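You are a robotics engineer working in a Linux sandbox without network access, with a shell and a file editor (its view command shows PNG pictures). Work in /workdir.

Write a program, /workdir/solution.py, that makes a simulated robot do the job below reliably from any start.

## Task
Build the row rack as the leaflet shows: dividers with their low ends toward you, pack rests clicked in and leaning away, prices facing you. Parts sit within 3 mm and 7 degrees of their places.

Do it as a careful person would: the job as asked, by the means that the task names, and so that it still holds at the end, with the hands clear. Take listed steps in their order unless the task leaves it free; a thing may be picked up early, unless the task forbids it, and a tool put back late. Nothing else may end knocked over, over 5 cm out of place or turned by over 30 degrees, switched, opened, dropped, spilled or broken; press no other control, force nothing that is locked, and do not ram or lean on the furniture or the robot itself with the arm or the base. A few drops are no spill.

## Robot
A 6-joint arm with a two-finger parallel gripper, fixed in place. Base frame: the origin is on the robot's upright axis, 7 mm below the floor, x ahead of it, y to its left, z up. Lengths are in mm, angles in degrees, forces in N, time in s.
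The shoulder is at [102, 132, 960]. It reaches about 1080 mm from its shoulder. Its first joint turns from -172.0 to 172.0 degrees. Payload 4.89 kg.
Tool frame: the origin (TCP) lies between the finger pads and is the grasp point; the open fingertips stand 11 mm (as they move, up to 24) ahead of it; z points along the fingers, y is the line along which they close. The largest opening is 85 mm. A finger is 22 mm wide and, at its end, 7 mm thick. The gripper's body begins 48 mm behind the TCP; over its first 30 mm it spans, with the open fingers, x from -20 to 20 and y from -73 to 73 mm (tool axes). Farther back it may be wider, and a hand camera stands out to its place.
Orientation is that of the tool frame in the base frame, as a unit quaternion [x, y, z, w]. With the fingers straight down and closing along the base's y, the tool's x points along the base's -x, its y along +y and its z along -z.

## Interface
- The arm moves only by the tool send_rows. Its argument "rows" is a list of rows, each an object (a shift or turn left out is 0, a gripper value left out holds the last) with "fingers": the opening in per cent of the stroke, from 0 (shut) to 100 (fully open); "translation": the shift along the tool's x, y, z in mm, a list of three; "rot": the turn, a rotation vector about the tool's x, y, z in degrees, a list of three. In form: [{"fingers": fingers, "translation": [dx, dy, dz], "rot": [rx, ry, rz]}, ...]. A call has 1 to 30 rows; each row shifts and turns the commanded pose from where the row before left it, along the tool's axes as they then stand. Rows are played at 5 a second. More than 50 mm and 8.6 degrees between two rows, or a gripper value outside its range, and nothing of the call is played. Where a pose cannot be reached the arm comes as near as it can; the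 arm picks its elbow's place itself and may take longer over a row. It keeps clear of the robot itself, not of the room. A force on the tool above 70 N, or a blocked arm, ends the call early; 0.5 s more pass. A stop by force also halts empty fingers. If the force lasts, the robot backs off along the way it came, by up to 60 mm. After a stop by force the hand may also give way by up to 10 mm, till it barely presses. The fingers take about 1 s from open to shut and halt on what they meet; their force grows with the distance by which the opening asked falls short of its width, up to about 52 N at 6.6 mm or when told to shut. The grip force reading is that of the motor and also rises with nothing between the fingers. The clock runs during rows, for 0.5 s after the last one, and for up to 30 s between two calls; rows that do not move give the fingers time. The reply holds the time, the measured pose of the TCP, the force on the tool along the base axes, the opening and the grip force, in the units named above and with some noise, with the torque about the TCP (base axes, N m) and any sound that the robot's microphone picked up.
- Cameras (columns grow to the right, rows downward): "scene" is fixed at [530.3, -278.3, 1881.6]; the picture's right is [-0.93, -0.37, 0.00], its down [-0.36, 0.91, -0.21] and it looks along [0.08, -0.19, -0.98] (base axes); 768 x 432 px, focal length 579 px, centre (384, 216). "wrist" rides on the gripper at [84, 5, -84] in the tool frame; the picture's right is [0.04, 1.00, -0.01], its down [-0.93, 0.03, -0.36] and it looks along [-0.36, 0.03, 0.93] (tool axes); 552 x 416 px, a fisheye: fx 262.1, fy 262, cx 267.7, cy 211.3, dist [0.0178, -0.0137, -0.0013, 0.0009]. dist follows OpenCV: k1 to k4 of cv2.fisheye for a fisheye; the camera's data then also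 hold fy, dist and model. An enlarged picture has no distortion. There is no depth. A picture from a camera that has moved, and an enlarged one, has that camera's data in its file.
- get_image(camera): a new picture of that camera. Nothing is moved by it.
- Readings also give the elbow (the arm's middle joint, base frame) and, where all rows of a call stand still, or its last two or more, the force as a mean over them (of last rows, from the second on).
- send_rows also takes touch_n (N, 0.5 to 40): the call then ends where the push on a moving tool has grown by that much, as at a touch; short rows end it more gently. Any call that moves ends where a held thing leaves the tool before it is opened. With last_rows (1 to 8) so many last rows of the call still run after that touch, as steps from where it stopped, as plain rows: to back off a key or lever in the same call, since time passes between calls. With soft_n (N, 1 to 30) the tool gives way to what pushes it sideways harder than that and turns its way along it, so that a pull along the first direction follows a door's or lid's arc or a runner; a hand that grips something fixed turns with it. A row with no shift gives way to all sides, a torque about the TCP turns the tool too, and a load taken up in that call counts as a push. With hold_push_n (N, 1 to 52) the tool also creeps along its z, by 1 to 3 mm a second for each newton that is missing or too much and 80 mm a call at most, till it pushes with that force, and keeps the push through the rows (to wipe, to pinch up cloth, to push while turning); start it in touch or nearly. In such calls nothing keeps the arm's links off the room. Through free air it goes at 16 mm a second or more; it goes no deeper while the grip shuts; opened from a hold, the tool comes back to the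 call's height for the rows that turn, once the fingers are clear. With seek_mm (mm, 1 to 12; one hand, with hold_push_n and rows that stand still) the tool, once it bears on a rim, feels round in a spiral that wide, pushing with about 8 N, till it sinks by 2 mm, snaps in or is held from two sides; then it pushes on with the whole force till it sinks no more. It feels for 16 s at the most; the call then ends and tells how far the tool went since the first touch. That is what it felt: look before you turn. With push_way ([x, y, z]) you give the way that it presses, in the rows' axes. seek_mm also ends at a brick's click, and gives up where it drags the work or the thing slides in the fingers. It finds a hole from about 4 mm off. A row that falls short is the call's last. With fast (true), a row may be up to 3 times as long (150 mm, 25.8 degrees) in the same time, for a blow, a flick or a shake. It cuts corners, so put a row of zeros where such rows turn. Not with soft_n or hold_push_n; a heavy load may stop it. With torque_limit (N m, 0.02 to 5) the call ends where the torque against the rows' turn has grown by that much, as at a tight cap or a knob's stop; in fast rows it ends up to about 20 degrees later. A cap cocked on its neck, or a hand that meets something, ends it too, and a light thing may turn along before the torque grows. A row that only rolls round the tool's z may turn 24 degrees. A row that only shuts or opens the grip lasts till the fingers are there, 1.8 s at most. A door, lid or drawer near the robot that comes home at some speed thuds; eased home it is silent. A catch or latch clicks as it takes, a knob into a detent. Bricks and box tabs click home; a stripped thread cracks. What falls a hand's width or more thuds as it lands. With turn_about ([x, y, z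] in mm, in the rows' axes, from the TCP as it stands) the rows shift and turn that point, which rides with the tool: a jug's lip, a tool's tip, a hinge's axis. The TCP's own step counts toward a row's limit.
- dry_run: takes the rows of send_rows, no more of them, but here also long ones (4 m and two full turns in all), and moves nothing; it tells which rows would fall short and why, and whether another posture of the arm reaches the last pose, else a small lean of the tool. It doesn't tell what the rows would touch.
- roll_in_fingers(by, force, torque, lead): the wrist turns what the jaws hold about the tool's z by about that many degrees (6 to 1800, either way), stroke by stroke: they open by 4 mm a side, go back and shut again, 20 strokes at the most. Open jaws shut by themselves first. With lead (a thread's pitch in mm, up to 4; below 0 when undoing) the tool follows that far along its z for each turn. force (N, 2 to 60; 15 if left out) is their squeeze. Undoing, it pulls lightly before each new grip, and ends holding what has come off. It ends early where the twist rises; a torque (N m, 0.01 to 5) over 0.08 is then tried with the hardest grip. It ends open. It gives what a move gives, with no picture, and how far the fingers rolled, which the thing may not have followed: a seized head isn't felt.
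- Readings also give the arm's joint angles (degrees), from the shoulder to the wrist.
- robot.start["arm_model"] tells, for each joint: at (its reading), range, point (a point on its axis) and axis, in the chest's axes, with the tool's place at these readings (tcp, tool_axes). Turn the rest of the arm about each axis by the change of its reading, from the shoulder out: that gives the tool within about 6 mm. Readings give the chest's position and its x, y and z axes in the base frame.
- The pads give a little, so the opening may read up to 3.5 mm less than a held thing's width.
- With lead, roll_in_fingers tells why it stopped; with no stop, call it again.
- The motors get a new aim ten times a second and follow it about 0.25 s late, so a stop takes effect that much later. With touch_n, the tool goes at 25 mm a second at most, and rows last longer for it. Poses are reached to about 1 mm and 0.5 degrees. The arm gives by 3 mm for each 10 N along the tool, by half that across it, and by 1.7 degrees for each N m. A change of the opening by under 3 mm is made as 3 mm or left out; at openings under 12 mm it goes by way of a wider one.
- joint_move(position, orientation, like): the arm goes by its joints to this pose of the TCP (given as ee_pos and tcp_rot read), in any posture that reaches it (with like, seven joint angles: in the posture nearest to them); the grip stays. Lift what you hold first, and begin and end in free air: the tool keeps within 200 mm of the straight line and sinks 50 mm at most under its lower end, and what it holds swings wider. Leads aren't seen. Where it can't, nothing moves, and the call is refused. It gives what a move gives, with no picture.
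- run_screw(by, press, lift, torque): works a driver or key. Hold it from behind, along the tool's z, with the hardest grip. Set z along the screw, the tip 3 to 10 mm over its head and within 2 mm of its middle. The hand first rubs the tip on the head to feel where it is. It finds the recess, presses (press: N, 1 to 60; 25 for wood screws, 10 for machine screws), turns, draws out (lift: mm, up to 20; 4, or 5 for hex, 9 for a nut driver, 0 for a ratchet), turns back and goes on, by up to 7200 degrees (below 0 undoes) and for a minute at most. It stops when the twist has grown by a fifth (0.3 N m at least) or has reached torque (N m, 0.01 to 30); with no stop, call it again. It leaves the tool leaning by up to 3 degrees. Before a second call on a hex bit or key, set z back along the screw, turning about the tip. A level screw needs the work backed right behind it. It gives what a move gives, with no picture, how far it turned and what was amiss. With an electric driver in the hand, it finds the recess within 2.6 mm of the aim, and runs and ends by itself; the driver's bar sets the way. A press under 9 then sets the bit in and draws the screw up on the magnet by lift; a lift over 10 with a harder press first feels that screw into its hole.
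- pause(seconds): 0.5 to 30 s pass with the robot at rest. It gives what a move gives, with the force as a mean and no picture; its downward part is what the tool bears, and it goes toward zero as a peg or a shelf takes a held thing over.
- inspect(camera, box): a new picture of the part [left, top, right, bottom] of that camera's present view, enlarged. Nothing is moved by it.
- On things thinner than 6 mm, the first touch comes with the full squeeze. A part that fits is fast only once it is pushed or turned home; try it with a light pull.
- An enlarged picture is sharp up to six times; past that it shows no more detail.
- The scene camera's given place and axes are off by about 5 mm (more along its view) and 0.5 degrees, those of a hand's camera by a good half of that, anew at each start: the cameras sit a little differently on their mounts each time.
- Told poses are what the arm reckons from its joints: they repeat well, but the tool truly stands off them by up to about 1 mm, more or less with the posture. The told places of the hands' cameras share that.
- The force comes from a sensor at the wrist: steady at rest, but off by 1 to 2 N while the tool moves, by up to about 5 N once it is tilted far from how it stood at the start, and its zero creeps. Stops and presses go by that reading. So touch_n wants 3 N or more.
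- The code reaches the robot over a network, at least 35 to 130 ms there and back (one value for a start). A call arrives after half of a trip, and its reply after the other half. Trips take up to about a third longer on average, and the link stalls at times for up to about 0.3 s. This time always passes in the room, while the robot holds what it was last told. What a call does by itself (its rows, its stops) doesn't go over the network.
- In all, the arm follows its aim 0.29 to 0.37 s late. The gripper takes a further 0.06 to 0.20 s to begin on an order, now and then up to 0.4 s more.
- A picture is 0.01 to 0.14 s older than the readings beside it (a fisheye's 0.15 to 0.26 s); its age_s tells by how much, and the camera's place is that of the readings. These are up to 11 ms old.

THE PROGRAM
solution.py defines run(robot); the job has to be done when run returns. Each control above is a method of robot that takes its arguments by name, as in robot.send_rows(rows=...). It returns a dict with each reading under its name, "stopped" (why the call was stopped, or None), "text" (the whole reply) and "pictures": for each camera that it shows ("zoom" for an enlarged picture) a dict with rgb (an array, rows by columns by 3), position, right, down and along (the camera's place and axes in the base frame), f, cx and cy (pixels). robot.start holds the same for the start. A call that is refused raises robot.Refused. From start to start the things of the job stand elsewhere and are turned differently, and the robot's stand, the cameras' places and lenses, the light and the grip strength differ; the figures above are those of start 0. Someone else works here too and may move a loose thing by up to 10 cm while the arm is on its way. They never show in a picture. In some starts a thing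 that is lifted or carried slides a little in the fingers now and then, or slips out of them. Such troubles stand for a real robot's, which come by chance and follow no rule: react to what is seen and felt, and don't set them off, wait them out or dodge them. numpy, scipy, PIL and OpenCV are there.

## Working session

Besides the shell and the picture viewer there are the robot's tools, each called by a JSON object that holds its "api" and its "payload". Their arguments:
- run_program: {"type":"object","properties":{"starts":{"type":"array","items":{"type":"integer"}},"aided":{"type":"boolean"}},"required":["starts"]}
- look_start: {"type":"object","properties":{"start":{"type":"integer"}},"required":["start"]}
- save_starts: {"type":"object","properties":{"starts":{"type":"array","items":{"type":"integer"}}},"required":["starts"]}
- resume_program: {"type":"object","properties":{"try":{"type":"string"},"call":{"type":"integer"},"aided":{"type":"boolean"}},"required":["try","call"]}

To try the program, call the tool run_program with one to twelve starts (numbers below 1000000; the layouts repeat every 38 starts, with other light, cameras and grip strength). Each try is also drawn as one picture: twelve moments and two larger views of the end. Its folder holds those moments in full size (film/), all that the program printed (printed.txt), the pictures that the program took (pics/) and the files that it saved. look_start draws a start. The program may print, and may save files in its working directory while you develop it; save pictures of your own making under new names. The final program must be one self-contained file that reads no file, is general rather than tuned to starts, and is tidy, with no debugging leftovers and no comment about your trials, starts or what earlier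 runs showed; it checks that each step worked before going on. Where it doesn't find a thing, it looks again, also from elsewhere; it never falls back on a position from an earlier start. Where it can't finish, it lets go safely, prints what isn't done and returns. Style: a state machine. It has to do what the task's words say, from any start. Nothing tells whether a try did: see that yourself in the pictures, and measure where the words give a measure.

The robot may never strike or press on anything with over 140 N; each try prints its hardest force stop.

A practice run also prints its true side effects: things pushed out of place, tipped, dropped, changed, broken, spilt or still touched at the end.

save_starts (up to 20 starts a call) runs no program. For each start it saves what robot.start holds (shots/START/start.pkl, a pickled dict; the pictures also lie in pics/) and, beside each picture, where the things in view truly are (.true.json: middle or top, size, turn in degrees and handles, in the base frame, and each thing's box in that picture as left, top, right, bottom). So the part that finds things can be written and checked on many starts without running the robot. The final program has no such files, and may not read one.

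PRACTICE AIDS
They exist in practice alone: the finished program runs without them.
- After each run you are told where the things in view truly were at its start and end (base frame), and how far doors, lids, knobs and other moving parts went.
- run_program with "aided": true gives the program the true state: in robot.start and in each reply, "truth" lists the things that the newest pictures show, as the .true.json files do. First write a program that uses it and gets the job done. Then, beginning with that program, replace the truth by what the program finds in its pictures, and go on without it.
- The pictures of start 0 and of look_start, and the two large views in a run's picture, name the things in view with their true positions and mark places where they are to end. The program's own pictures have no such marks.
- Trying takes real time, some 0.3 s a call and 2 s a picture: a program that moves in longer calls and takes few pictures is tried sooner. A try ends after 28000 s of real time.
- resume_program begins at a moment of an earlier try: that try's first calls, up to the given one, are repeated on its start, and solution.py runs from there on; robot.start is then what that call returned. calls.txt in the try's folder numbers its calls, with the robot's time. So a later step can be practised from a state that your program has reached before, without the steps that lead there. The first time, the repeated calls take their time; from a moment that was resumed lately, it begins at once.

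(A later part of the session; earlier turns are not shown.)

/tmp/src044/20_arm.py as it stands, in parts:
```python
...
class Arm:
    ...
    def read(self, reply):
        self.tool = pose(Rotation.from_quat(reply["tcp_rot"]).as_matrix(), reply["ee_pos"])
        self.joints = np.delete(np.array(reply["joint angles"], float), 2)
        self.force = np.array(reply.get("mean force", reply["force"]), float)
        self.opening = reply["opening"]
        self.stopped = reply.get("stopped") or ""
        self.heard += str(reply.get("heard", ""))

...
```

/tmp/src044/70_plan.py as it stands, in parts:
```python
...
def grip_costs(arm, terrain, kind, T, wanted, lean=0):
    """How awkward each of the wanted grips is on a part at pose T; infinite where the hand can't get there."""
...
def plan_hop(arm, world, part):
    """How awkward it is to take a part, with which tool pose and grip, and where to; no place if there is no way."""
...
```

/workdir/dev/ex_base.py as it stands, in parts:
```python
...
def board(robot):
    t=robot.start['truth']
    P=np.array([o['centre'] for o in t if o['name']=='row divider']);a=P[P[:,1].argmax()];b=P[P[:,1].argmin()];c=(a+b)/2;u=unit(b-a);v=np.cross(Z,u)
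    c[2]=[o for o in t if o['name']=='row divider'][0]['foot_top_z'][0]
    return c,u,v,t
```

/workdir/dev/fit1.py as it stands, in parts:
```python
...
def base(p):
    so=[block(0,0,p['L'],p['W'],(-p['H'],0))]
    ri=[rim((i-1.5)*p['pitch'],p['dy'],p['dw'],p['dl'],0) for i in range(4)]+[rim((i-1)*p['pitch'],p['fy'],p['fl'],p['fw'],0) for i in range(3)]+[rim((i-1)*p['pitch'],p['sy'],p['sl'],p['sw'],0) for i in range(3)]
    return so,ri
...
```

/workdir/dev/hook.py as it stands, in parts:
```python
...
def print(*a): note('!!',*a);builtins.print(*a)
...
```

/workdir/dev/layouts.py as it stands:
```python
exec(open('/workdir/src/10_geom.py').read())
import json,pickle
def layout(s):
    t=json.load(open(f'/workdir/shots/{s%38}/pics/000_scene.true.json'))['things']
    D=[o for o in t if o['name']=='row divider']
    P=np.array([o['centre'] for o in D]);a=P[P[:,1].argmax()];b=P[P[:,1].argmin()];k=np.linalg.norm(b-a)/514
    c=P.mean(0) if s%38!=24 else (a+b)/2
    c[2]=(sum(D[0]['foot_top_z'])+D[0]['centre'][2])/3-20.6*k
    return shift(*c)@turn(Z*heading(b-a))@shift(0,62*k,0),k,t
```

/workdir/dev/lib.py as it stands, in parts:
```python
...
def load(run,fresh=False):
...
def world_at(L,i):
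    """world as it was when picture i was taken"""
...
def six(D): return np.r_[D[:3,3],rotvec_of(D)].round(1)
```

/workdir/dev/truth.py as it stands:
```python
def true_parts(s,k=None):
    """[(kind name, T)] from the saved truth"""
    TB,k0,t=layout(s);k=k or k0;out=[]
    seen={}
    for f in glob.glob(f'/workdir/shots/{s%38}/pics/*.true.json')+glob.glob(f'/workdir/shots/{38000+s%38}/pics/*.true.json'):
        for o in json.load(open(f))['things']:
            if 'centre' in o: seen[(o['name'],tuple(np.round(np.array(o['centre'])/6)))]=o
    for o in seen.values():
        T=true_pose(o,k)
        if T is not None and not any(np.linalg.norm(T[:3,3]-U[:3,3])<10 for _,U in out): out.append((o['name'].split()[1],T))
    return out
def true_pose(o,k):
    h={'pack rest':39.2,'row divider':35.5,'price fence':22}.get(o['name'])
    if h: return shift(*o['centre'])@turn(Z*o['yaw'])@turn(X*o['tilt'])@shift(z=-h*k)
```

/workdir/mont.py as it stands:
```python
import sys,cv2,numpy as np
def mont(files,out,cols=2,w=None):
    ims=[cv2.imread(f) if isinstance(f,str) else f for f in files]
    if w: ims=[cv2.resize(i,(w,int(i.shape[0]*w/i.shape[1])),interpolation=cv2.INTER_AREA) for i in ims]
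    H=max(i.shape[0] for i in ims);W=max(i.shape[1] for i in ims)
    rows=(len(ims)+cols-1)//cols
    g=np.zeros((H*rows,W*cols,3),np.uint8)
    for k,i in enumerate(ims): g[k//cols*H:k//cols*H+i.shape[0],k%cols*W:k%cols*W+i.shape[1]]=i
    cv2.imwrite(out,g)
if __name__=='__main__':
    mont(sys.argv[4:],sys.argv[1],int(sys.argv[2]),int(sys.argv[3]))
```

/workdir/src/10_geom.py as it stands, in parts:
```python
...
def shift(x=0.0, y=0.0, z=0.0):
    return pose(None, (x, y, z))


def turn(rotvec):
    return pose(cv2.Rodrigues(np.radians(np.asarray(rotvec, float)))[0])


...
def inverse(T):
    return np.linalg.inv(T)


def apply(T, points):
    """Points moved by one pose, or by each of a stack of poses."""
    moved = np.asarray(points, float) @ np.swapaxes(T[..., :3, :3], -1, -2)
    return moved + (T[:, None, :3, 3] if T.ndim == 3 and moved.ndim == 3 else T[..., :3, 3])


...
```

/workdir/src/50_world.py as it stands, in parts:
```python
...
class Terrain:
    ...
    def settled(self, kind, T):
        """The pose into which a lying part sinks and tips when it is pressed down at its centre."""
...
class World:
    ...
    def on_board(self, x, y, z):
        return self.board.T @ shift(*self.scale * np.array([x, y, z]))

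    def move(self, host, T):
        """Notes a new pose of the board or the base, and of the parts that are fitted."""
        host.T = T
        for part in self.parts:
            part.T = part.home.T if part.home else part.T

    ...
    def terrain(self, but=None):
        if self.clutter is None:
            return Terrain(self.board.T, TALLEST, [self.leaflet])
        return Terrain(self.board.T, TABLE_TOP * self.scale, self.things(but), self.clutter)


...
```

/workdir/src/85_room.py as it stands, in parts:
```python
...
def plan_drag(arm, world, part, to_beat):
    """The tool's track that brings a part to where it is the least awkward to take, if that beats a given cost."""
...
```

View /workdir/runs/048_start228002/film.png

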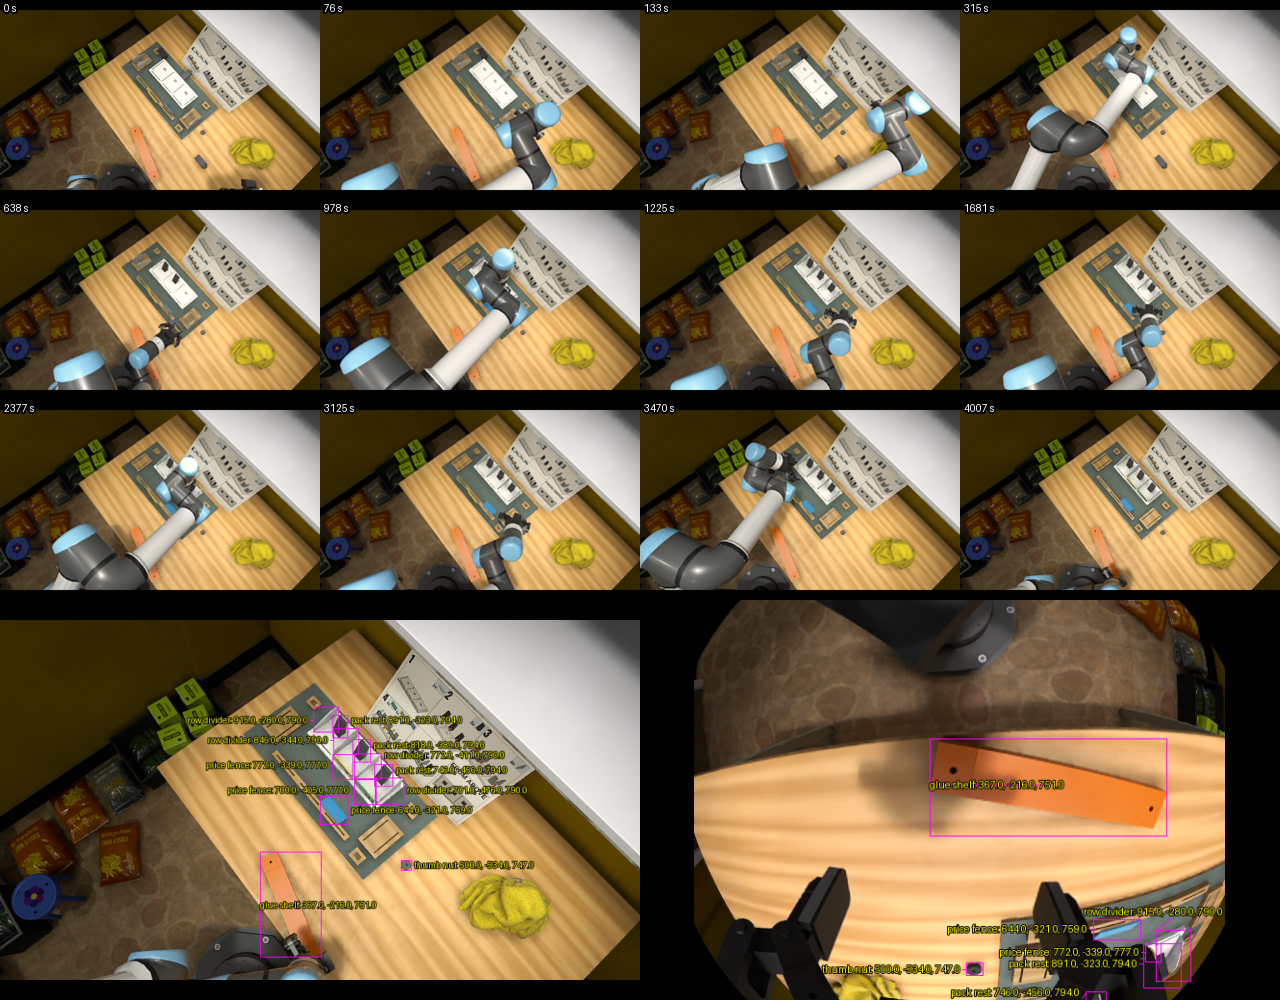

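View /workdir/runs/048_start228007/film.png

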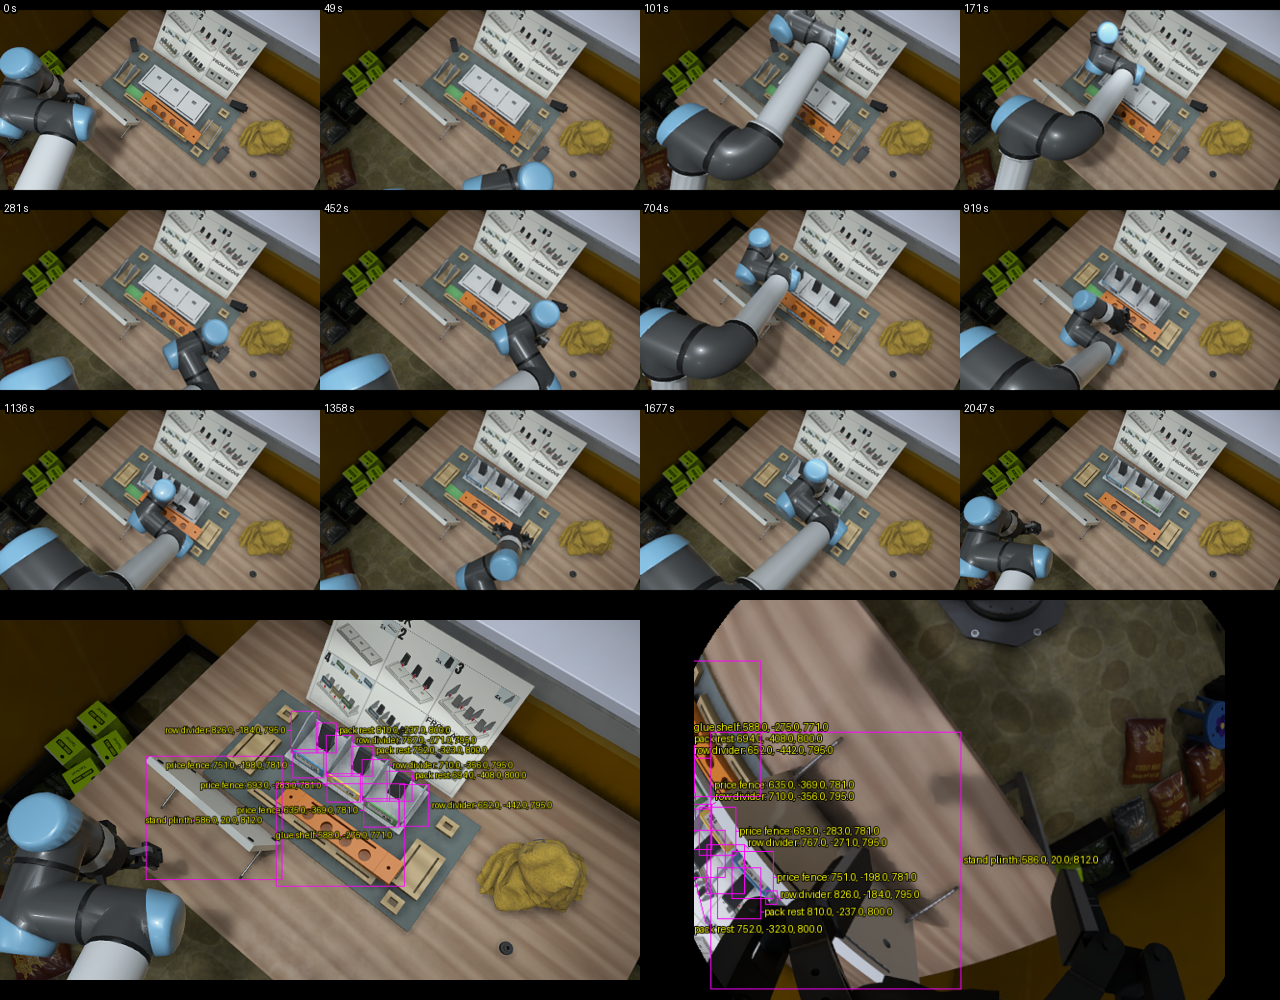

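```bash
cd /workdir; ls runs/048_start228002 runs/048_start228002/film; ls runs/048_start228002/pics | wc -l; ls runs/048_start228002/pics | tail -5;  cat runs/048_start228002/printed.txt; cat dev/ends.py dev/v.py
```

```text
runs/048_start228002:
calls.txt
film
film.png
pics
printed.txt
solution.py

runs/048_start228002/film:
00_0s.png
01_76s.png
02_133s.png
03_315s.png
04_638s.png
05_978s.png
06_1225s.png
07_1681s.png
08_2377s.png
09_3125s.png
10_3470s.png
11_4007s.png
1176
993_zoom.png
996_zoom.json
996_zoom.png
999_zoom.json
999_zoom.png
PUT: the part slipped out of the fingers
PUT: the part slipped out of the fingers
Not fitted: fence
import sys,glob,cv2,numpy as np
exec(open('/workdir/dev/lib.py').read())
ims=[]
for d in sorted(glob.glob(f'/workdir/runs/{sys.argv[1]}_*')):
    im=cv2.imread(sorted(glob.glob(d+'/film/*.png'))[-1])
    print(d,im.shape)
    ims.append(im)
    cv2.putText(im,d.split('start')[1],(5,25),0,.8,(0,255,255),2)
mont(ims,'/tmp/m.png',3)
exec(open('/workdir/dev/lib.py').read())
# v.py run "indices" cols [o] : logged pictures, with the part's pose as known at the next picture
L=load(sys.argv[1]);ims=[];idx=list(eval(sys.argv[2]));sc=float(sys.argv[5]) if len(sys.argv)>5 else .7
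for i in idx:
    v=L['view'](i);th=[]
    if len(sys.argv)>4 and sys.argv[4]=='o':
        w,p=world_at(L,i);e=L['log'][i];th=[Thing(p.shape,e['tool']@e['load']) if e['load'] is not None else p]
    ims.append(cv2.resize(draw(v,th,text=f'{i} {v.tag}'),None,fx=sc*552/v.size[0],fy=sc*552/v.size[0],interpolation=cv2.INTER_AREA))
mont(ims,'/tmp/m.png',int(sys.argv[3]))
```

```bash
cd /workdir && ls runs/048_start228002/pics | grep png | sort -n | tr '\n' ' ' | cut -c1-300; echo; awk '$2>1130 && $2<1420' runs/048_start228002/calls.txt | awk '{printf "%s:%s:%s ",$1,$2,substr($4,1,3)}'; echo; cat runs/048_start228002/pics/999_zoom.json | head -c 900
```

```text
000_scene.png 000_wrist.png 003_scene.png 004_zoom.png 008_zoom.png 009_zoom.png 013_zoom.png 014_zoom.png 018_zoom.png 019_zoom.png 023_zoom.png 024_zoom.png 028_zoom.png 031_zoom.png 034_zoom.png 038_zoom.png 041_zoom.png 044_zoom.png 048_zoom.png 051_zoom.png 054_zoom.png 058_zoom.png 061_zoom.pn

740:1132.4:sen 741:1132.5:ins 742:1145.3:dry 743:1148.8:sen 744:1152.0:sen 745:1156.3:sen 746:1158.5:sen 747:1158.7:dry 748:1161.9:sen 749:1162.0:ins 750:1162.2:dry 751:1164.9:sen 752:1165.0:ins 753:1165.2:dry 754:1169.0:sen 755:1169.1:ins 756:1171.2:dry 757:1176.3:sen 758:1176.4:ins 759:1176.5:dry 760:1178.1:sen 761:1178.1:ins 762:1178.2:dry 763:1180.0:sen 764:1180.0:ins 765:1180.9:dry 766:1183.7:sen 767:1183.7:ins 768:1183.8:dry 769:1185.4:sen 770:1185.4:ins 771:1185.6:dry 772:1187.3:sen 773:1187.4:ins 774:1188.2:dry 775:1191.6:sen 776:1191.7:ins 777:1191.8:dry 778:1193.3:sen 779:1193.4:ins 780:1193.5:dry 781:1195.2:sen 782:1195.3:ins 783:1225.4:dry 784:1227.3:sen 785:1227.4:ins 786:1227.6:dry 787:1229.7:sen 788:1229.8:ins 789:1230.0:dry 790:1232.3:sen 791:1232.4:ins 792:1244.4:dry 793:1247.6:sen 794:1250.8:sen 795:1255.9:sen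 796:1257.9:sen 797:1258.1:dry 798:1260.4:sen 799:1260.5:ins 800:1260.7:dry 801:1263.3:sen 802:1263.3:ins 803:1263.5:dry 804:1266.5:sen 805:1266.6:ins 806:1268.5:dry 807:1273.0:sen 808:1273.1:ins 809:1273.2:dry 810:1274.7:sen 811:1274.8:ins 812:1274.9:dry 813:1276.7:sen 814:1276.7:ins 815:1277.4:dry 816:1280.4:sen 817:1280.4:ins 818:1280.5:dry 819:1282.1:sen 820:1282.1:ins 821:1282.3:dry 822:1284.0:sen 823:1284.1:ins 824:1285.0:dry 825:1288.3:sen 826:1288.4:ins 827:1288.6:dry 828:1290.1:sen 829:1290.2:ins 830:1290.3:dry 831:1292.0:sen 832:1292.1:ins 833:1322.2:dry 834:1324.1:sen 835:1324.2:ins 836:1324.4:dry 837:1326.5:sen 838:1326.6:ins 839:1326.8:dry 840:1329.1:sen 841:1329.2:ins 842:1346.6:dry 843:1349.8:sen 844:1352.9:sen 845:1358.9:sen 846:1361.0:sen 847:1361.3:dry 848:1363.4:sen 849:1363.5:ins 850:1363.7:dry 851:1366.2:sen 852:1366.3:ins 853:1366.5:dry 854:1369.2:sen 855:1369.3:ins 856:1370.2:dry 857:1374.7:sen 858:1374.8:ins 859:1374.9:dry 860:1376.5:sen 861:1376.5:ins 862:1376.7:dry 863:1378.4:sen 864:1378.5:ins 865:1379.3:dry 866:1382.3:sen 867:1382.3:ins 868:1382.5:dry 869:1384.0:sen 870:1384.1:ins 871:1384.2:dry 872:1385.9:sen 873:1386.0:ins 874:1387.0:dry 875:1390.3:sen 876:1390.4:ins 877:1390.5:dry 878:1392.1:sen 879:1392.1:ins 880:1392.3:dry 881:1394.0:sen 882:1394.1:ins 
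{"position": [469.4, -392.9, 956.7], "right": [0.2314, 0.9724, -0.0312], "down": [0.5334, -0.1, 0.8399], "along": [0.8135, -0.2111, -0.5418], "f": 238.3, "cx": 177.0, "cy": 324.4, "age_s": 0.191}
```

```bash
cd /workdir && cat > dev/p.py <<'E'
# p.py run "call numbers" cols : the simulator's own copies of the pictures
exec(open('/workdir/dev/lib.py').read())
d=glob.glob(f'/workdir/runs/{sys.argv[1]}*')[0];ims=[]
for i in eval(sys.argv[2]):
    f=glob.glob(f'{d}/pics/{i:03d}_*.png')
    if not f: continue
    im=cv2.imread(f[0]);s=float(sys.argv[4]) if len(sys.argv)>4 else 330
    im=cv2.resize(im,None,fx=s/im.shape[1],fy=s/im.shape[1],interpolation=cv2.INTER_AREA);cv2.putText(im,str(i),(3,18),0,.6,(0,255,255),2);ims.append(im)
mont(ims,'/tmp/m.png',int(sys.argv[3]))
E
python dev/p.py 048_start228002 "735,738,741,749,752,755,785,788,791,799,802,805,835,838,841,849" 4
```

```text
(no output)
```

View /tmp/m.png

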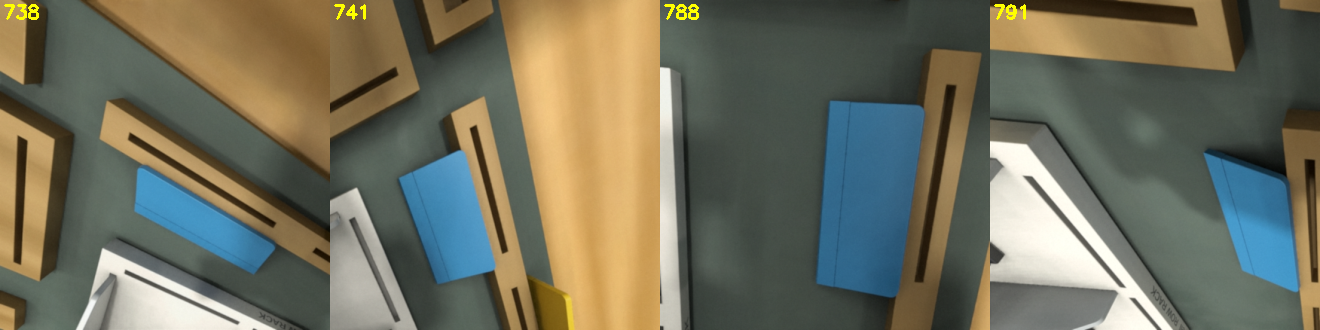

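```bash
cd /workdir && ls runs/048_start228002/pics | grep png | sed 's/_.*//' | sort -n | awk '$1>690 && $1<1500' | tr '\n' ' '; python dev/p.py 048_start228002 "[int(f.split('/')[-1].split('_')[0]) for f in sorted(glob.glob(d+'/pics/[789]??_*.png'))][:48]" 8 200
```

```text
697 700 703 707 710 713 716 719 722 725 728 731 734 738 741 750 753 756 759 762 765 774 777 780 788 791 794 803 806 809 812 815 818 821 824 827 830 833 836 840 843 846 854 857 860 863 866 869 872 875 878 881 885 888 891 894 897 906 909 912 915 918 921 924 927 930 933 936 939 942 945 949 957 960 963 971 974 977 981 984 987 990 993 996 999 1002 1005 1008 1011 1014 1024 1027 1030 1033 1036 1039 1042 1045 1048 1051 1054 1057 1061 1064 1067 1075 1078 1081 1084 1087 1090 1093 1096 1099 1102 1105 1108 1112 1115 1118 1127 1130 1133 1136 1139 1142 1145 1148 1151 1154 1157 1160 1164 1167 1170 1179 1182 1185 1188 1191 1194 1197 1200 1203 1206 1209 1212 1216 1219 1222 1231 1234 1237 1240 1243 1246 1249 1252 1255 1258 1261 1264 1268 1271 1274 1283 1286 1289 1292 1295 1298 1301 1304 1307 1310 1313 1316 1320 1323 1326 1335 1338 1341 1344 1347 1350 1353 1356 1359 1362 1365 1368 1371 1374 1377 1387 1390 1393 1396 1399 1402 1405 1408 1411 1414 1417 1420 1423 1426 1429 1437 1441 1444 1447 1450 1453 1456 1459 1462 1465 1468 1471 1474 1477 1480 1489 1492 1495 1498 
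```

View /tmp/m.png

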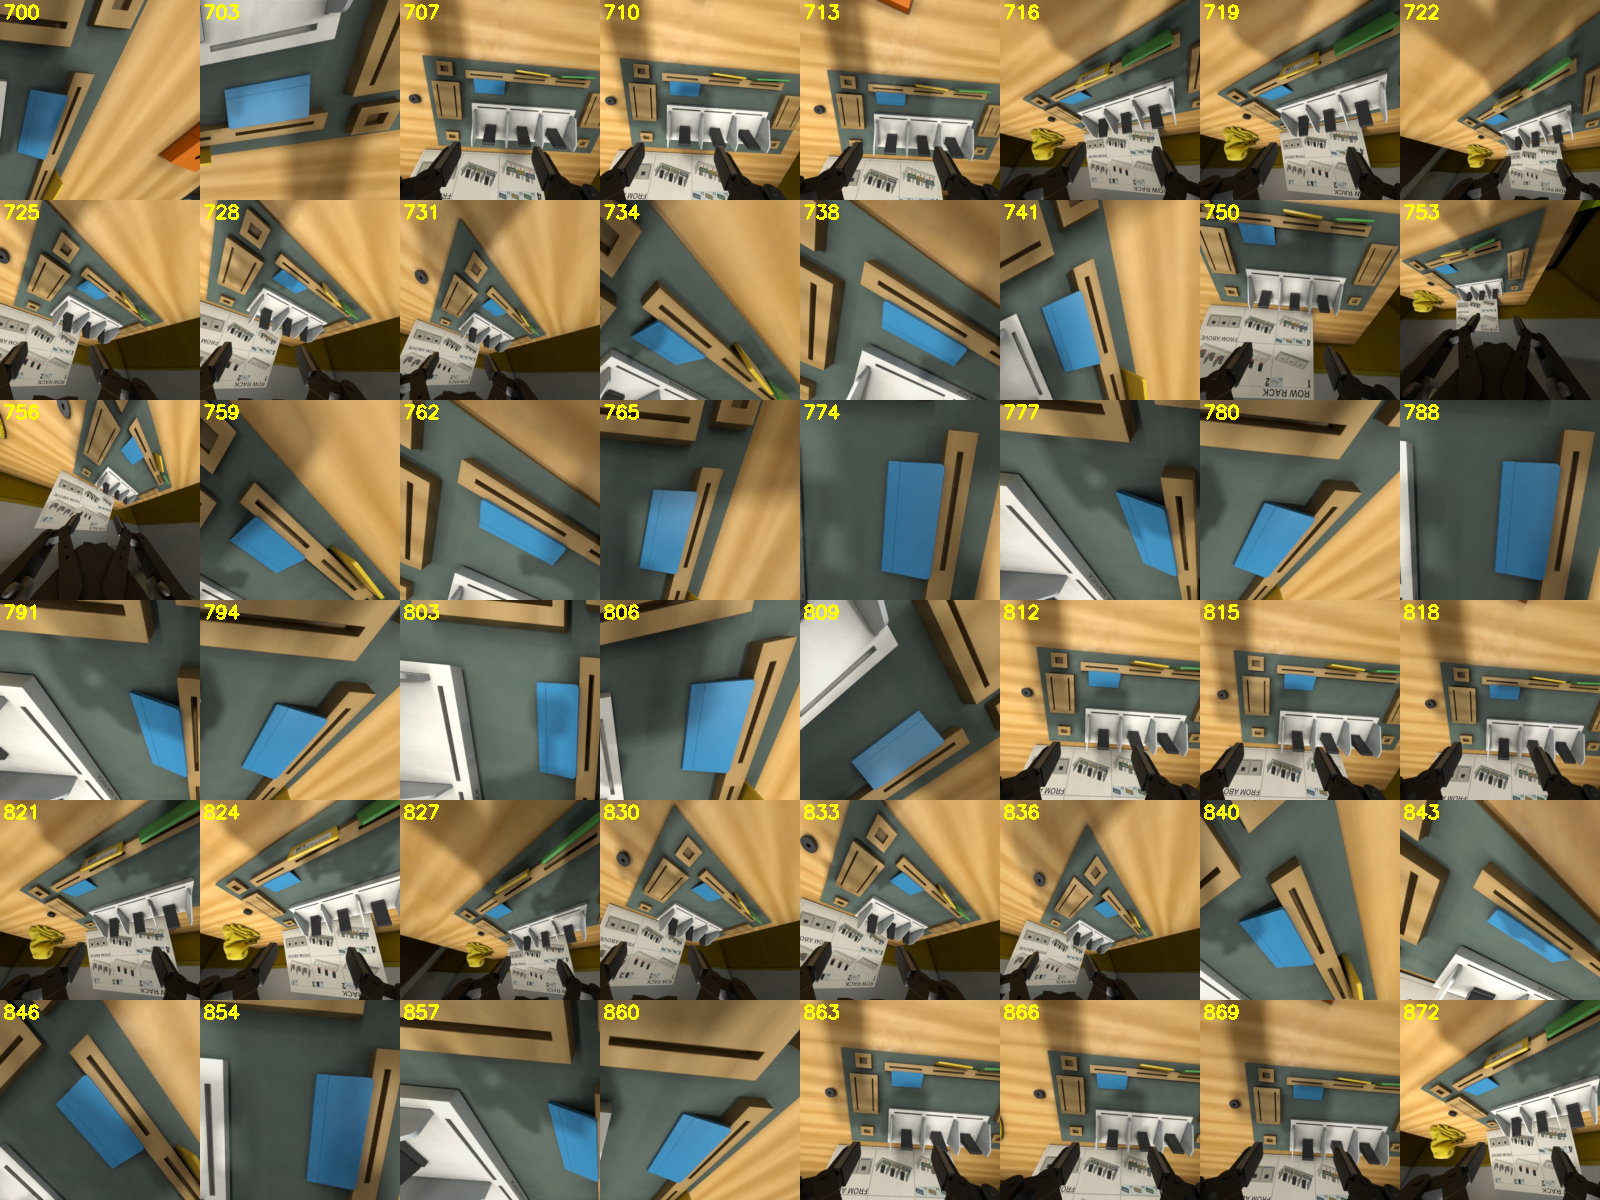

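```bash
cd /workdir && for d in runs/0[34]*; do s=${d##*start}; if [ $((s%38)) = 2 ]; then echo $d $(ls $d | tr '\n' ' '); fi; done; python dev/p.py 048_start228002 "[int(f.split('/')[-1].split('_')[0]) for f in sorted(glob.glob(d+'/pics/1???_*.png')) if json.load(open(f[:-3]+'json'))['f']>420][::2][:48]" 8 200
```

```text
runs/038_start114002 calls.txt film film.png log.pkl pics pics.bin printed.txt solution.py trace.txt
runs/042_start152002 calls.txt film film.png log.pkl pics pics.bin printed.txt solution.py trace.txt
runs/048_start228002 calls.txt film film.png pics printed.txt solution.py
```

View /tmp/m.png

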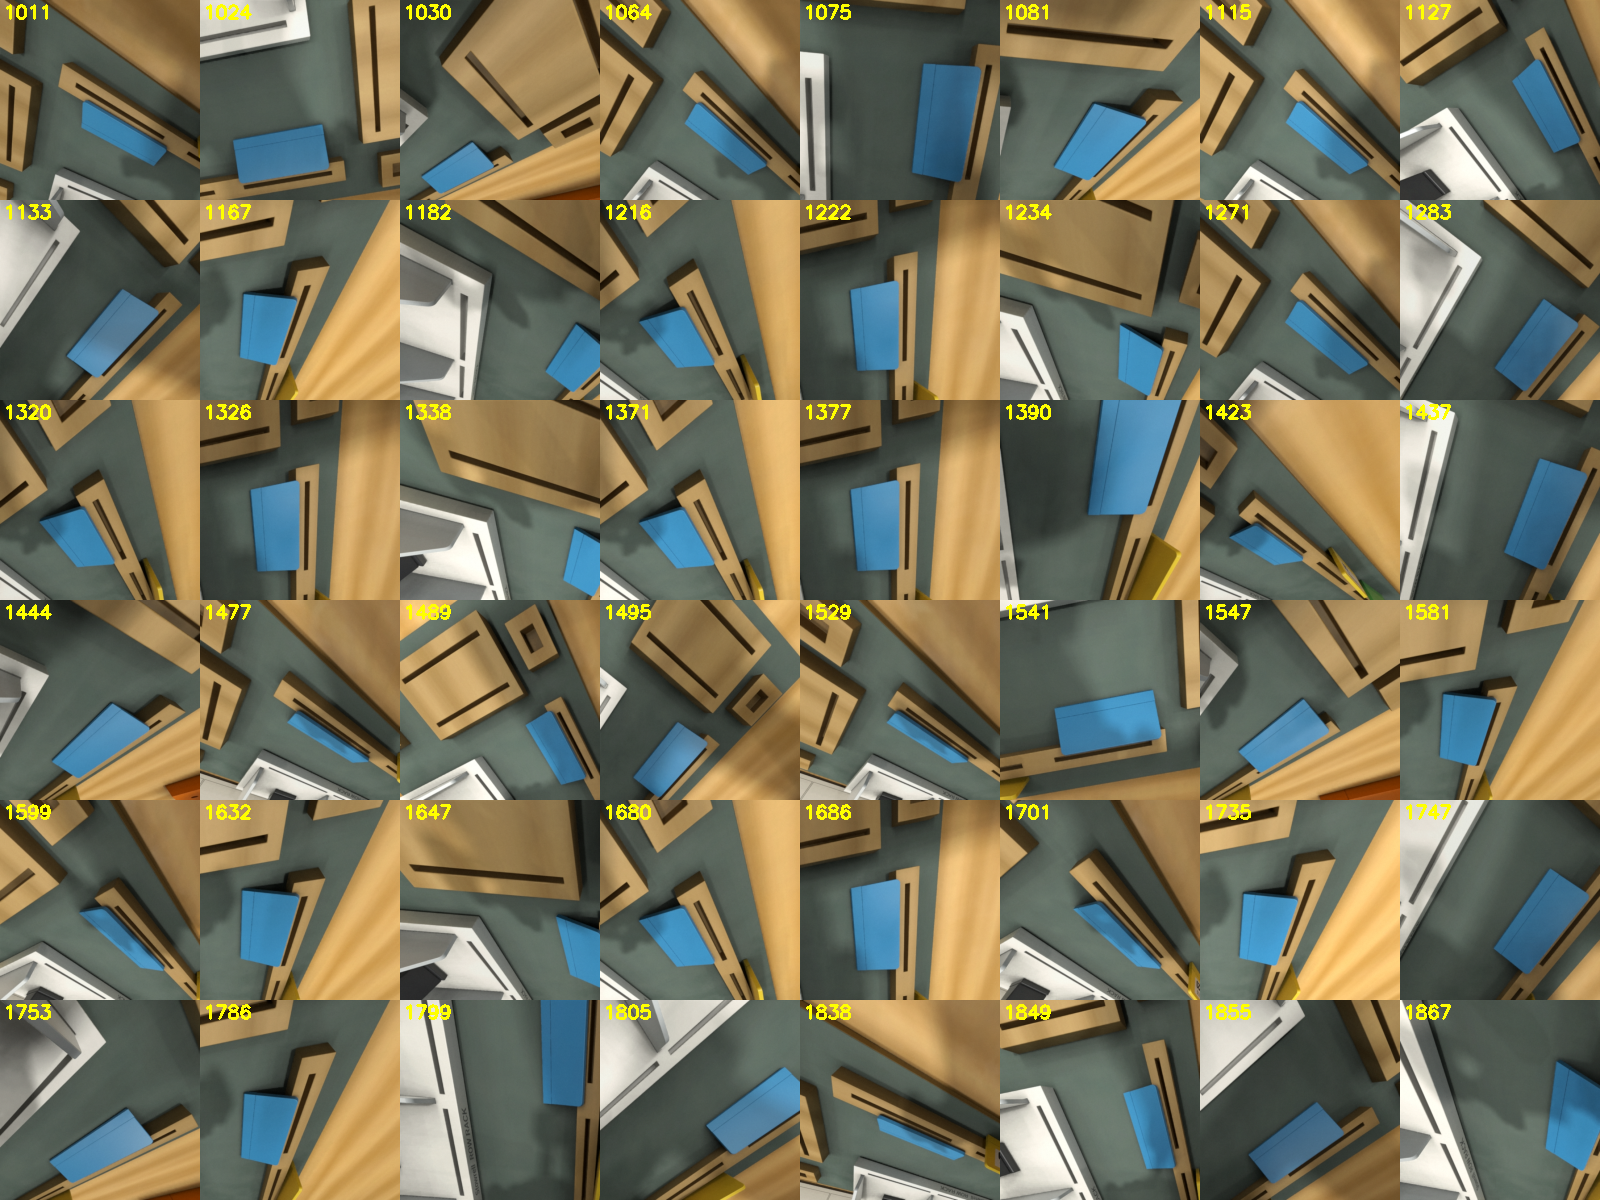

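```bash
cd /workdir && cat > dev/leancase.py <<'E'
exec(open('/workdir/dev/lib.py').read())
L=load('042_start152002')
i=[j for j,e in enumerate(L['log']) if e['part']==7][0]
w,p=world_at(L,i);arm=L['arm'];L['view'](i)
B=inverse(w.board.T)
w.move(w.base,w.base.T@shift(y=float(os.environ.get('BACK',40))))
s=w.scale
# face down, top edge toward -y on the holder's rim
over=float(os.environ.get('OVER',3))
T=w.on_board(-112,-143.3+10.5+41.5-over,10)@turn(X*90)
ter=w.terrain(but=p)
for _ in range(4): T=ter.settled(p.kind,T)
p.T=T
print('part',six(B@T),apply(B@T,p.shape.middle))
print('hop',plan_hop(arm,w,p)[::2])
E
cat > /tmp/c.py <<'E'
exec(open('/workdir/dev/leancase.py').read())
for n in range(12):
    t=time.time();tr=plan_drag(arm,w,p,np.inf)
    aim=ter.settled(p.kind,shift(z=20)@tr[-1]@inverse(tr[0])@p.T);p.drag_aims.append(aim)
    print(n,len(tr),[(apply(B,T[:3,3])-apply(B,tr[0][:3,3])).round().astype(int).tolist()[:2] for T in tr[1:]],six(tr[-1]@inverse(tr[0]))[5],'%.0fs'%(time.time()-t),flush=True)
for dy in (10,20,25,30,35):
  for dx in (0,40,100):
    T=shift(*dy*w.board.T[:3,1]+dx*w.board.T[:3,0])@p.T
    for _ in range(4): T=ter.settled(p.kind,T)
    T0=p.T;p.T=T;print(dx,dy,plan_hop(arm,w,p)[::2],grip_costs(arm,ter,p.kind,T,True).min());p.T=T0
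E
python /tmp/c.py
```

```text
part [-108.7  -93.1  -14.7   67.7    0.     0. ] [-108.69 -112.88   -6.64]
hop (inf, None)
0 4 [[0, 5], [0, 10], [0, 15]] -0.0 9s
1 6 [[0, 5], [0, 10], [0, 15], [0, 20], [0, 25]] -0.0 9s
2 12 [[-5, 0], [-10, 0], [-15, 0], [-20, 0], [-20, 5], [-20, 10], [-20, 15], [-20, 20], [-20, 25], [-20, 30], [-20, 35]] -0.0 10s
3 10 [[0, 5], [0, 10], [0, 15], [0, 20], [0, 25], [0, 30], [0, 35], [5, 35], [10, 35]] -0.0 11s
4 12 [[0, 5], [0, 10], [0, 15], [0, 20], [0, 25], [0, 30], [0, 35], [5, 35], [10, 35], [15, 35], [20, 35]] -0.0 13s
5 14 [[0, 5], [0, 10], [0, 15], [0, 20], [0, 25], [0, 30], [0, 35], [5, 35], [10, 35], [15, 35], [20, 35], [25, 35], [30, 35]] -0.0 16s
6 15 [[-5, 0], [-10, 0], [-15, 0], [-20, 0], [-25, 0], [-30, 0], [-35, 0], [-35, 5], [-35, 10], [-35, 15], [-35, 20], [-35, 25], [-35, 30], [-35, 35]] -0.0 18s
7 18 [[0, 5], [0, 10], [0, 15], [0, 20], [0, 25], [0, 30], [0, 35], [5, 35], [10, 35], [15, 35], [20, 35], [25, 35], [30, 35], [35, 35], [40, 35], [45, 35], [50, 35]] -0.0 18s
8 13 [[0, 5], [0, 10], [0, 15], [0, 20], [0, 25], [0, 30], [0, 30], [0, 30], [0, 30], [0, 30], [0, 30], [0, 30]] -36.0 19s
9 13 [[0, 5], [0, 10], [0, 15], [0, 20], [0, 25], [0, 30], [0, 30], [0, 30], [0, 30], [0, 30], [0, 30], [0, 30]] 36.0 21s
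10 22 [[0, 5], [0, 10], [0, 15], [0, 20], [0, 25], [0, 30], [0, 35], [5, 35], [10, 35], [15, 35], [20, 35], [25, 35], [30, 35], [35, 35], [40, 35], [45, 35], [50, 35], [55, 35], [60, 35], [65, 35], [70, 35]] -0.0 27s
11 19 [[-5, 0], [-10, 0], [-15, 0], [-20, 0], [-20, 5], [-20, 10], [-20, 15], [-20, 20], [-20, 25], [-20, 30], [-20, 35], [-20, 40], [-20, 45], [-20, 50], [-20, 50], [-20, 50], [-20, 50], [-20, 50]] 24.0 28s
0 10 (inf, None) inf
40 10 (inf, None) inf
100 10 (inf, None) inf
0 20 (inf, None) inf
40 20 (inf, None) inf
100 20 (inf, None) inf
0 25 (inf, None) inf
40 25 (inf, None) inf
100 25 (inf, None) inf
0 30 (np.float64(28.899847886200224), np.int64(472)) 22.910867107819595
40 30 (np.float64(27.702300466354856), np.int64(464)) 22.910867107819282
100 30 (np.float64(30.09984628308305), np.int64(470)) 22.91086710781968
0 35 (np.float64(7.877624060861484), np.int64(470)) 0.6886448855981334
40 35 (np.float64(5.477627912371503), np.int64(474)) 0.6886448855989419
100 35 (np.float64(7.8776240608627885), np.int64(470)) 0.6886448855994216
```

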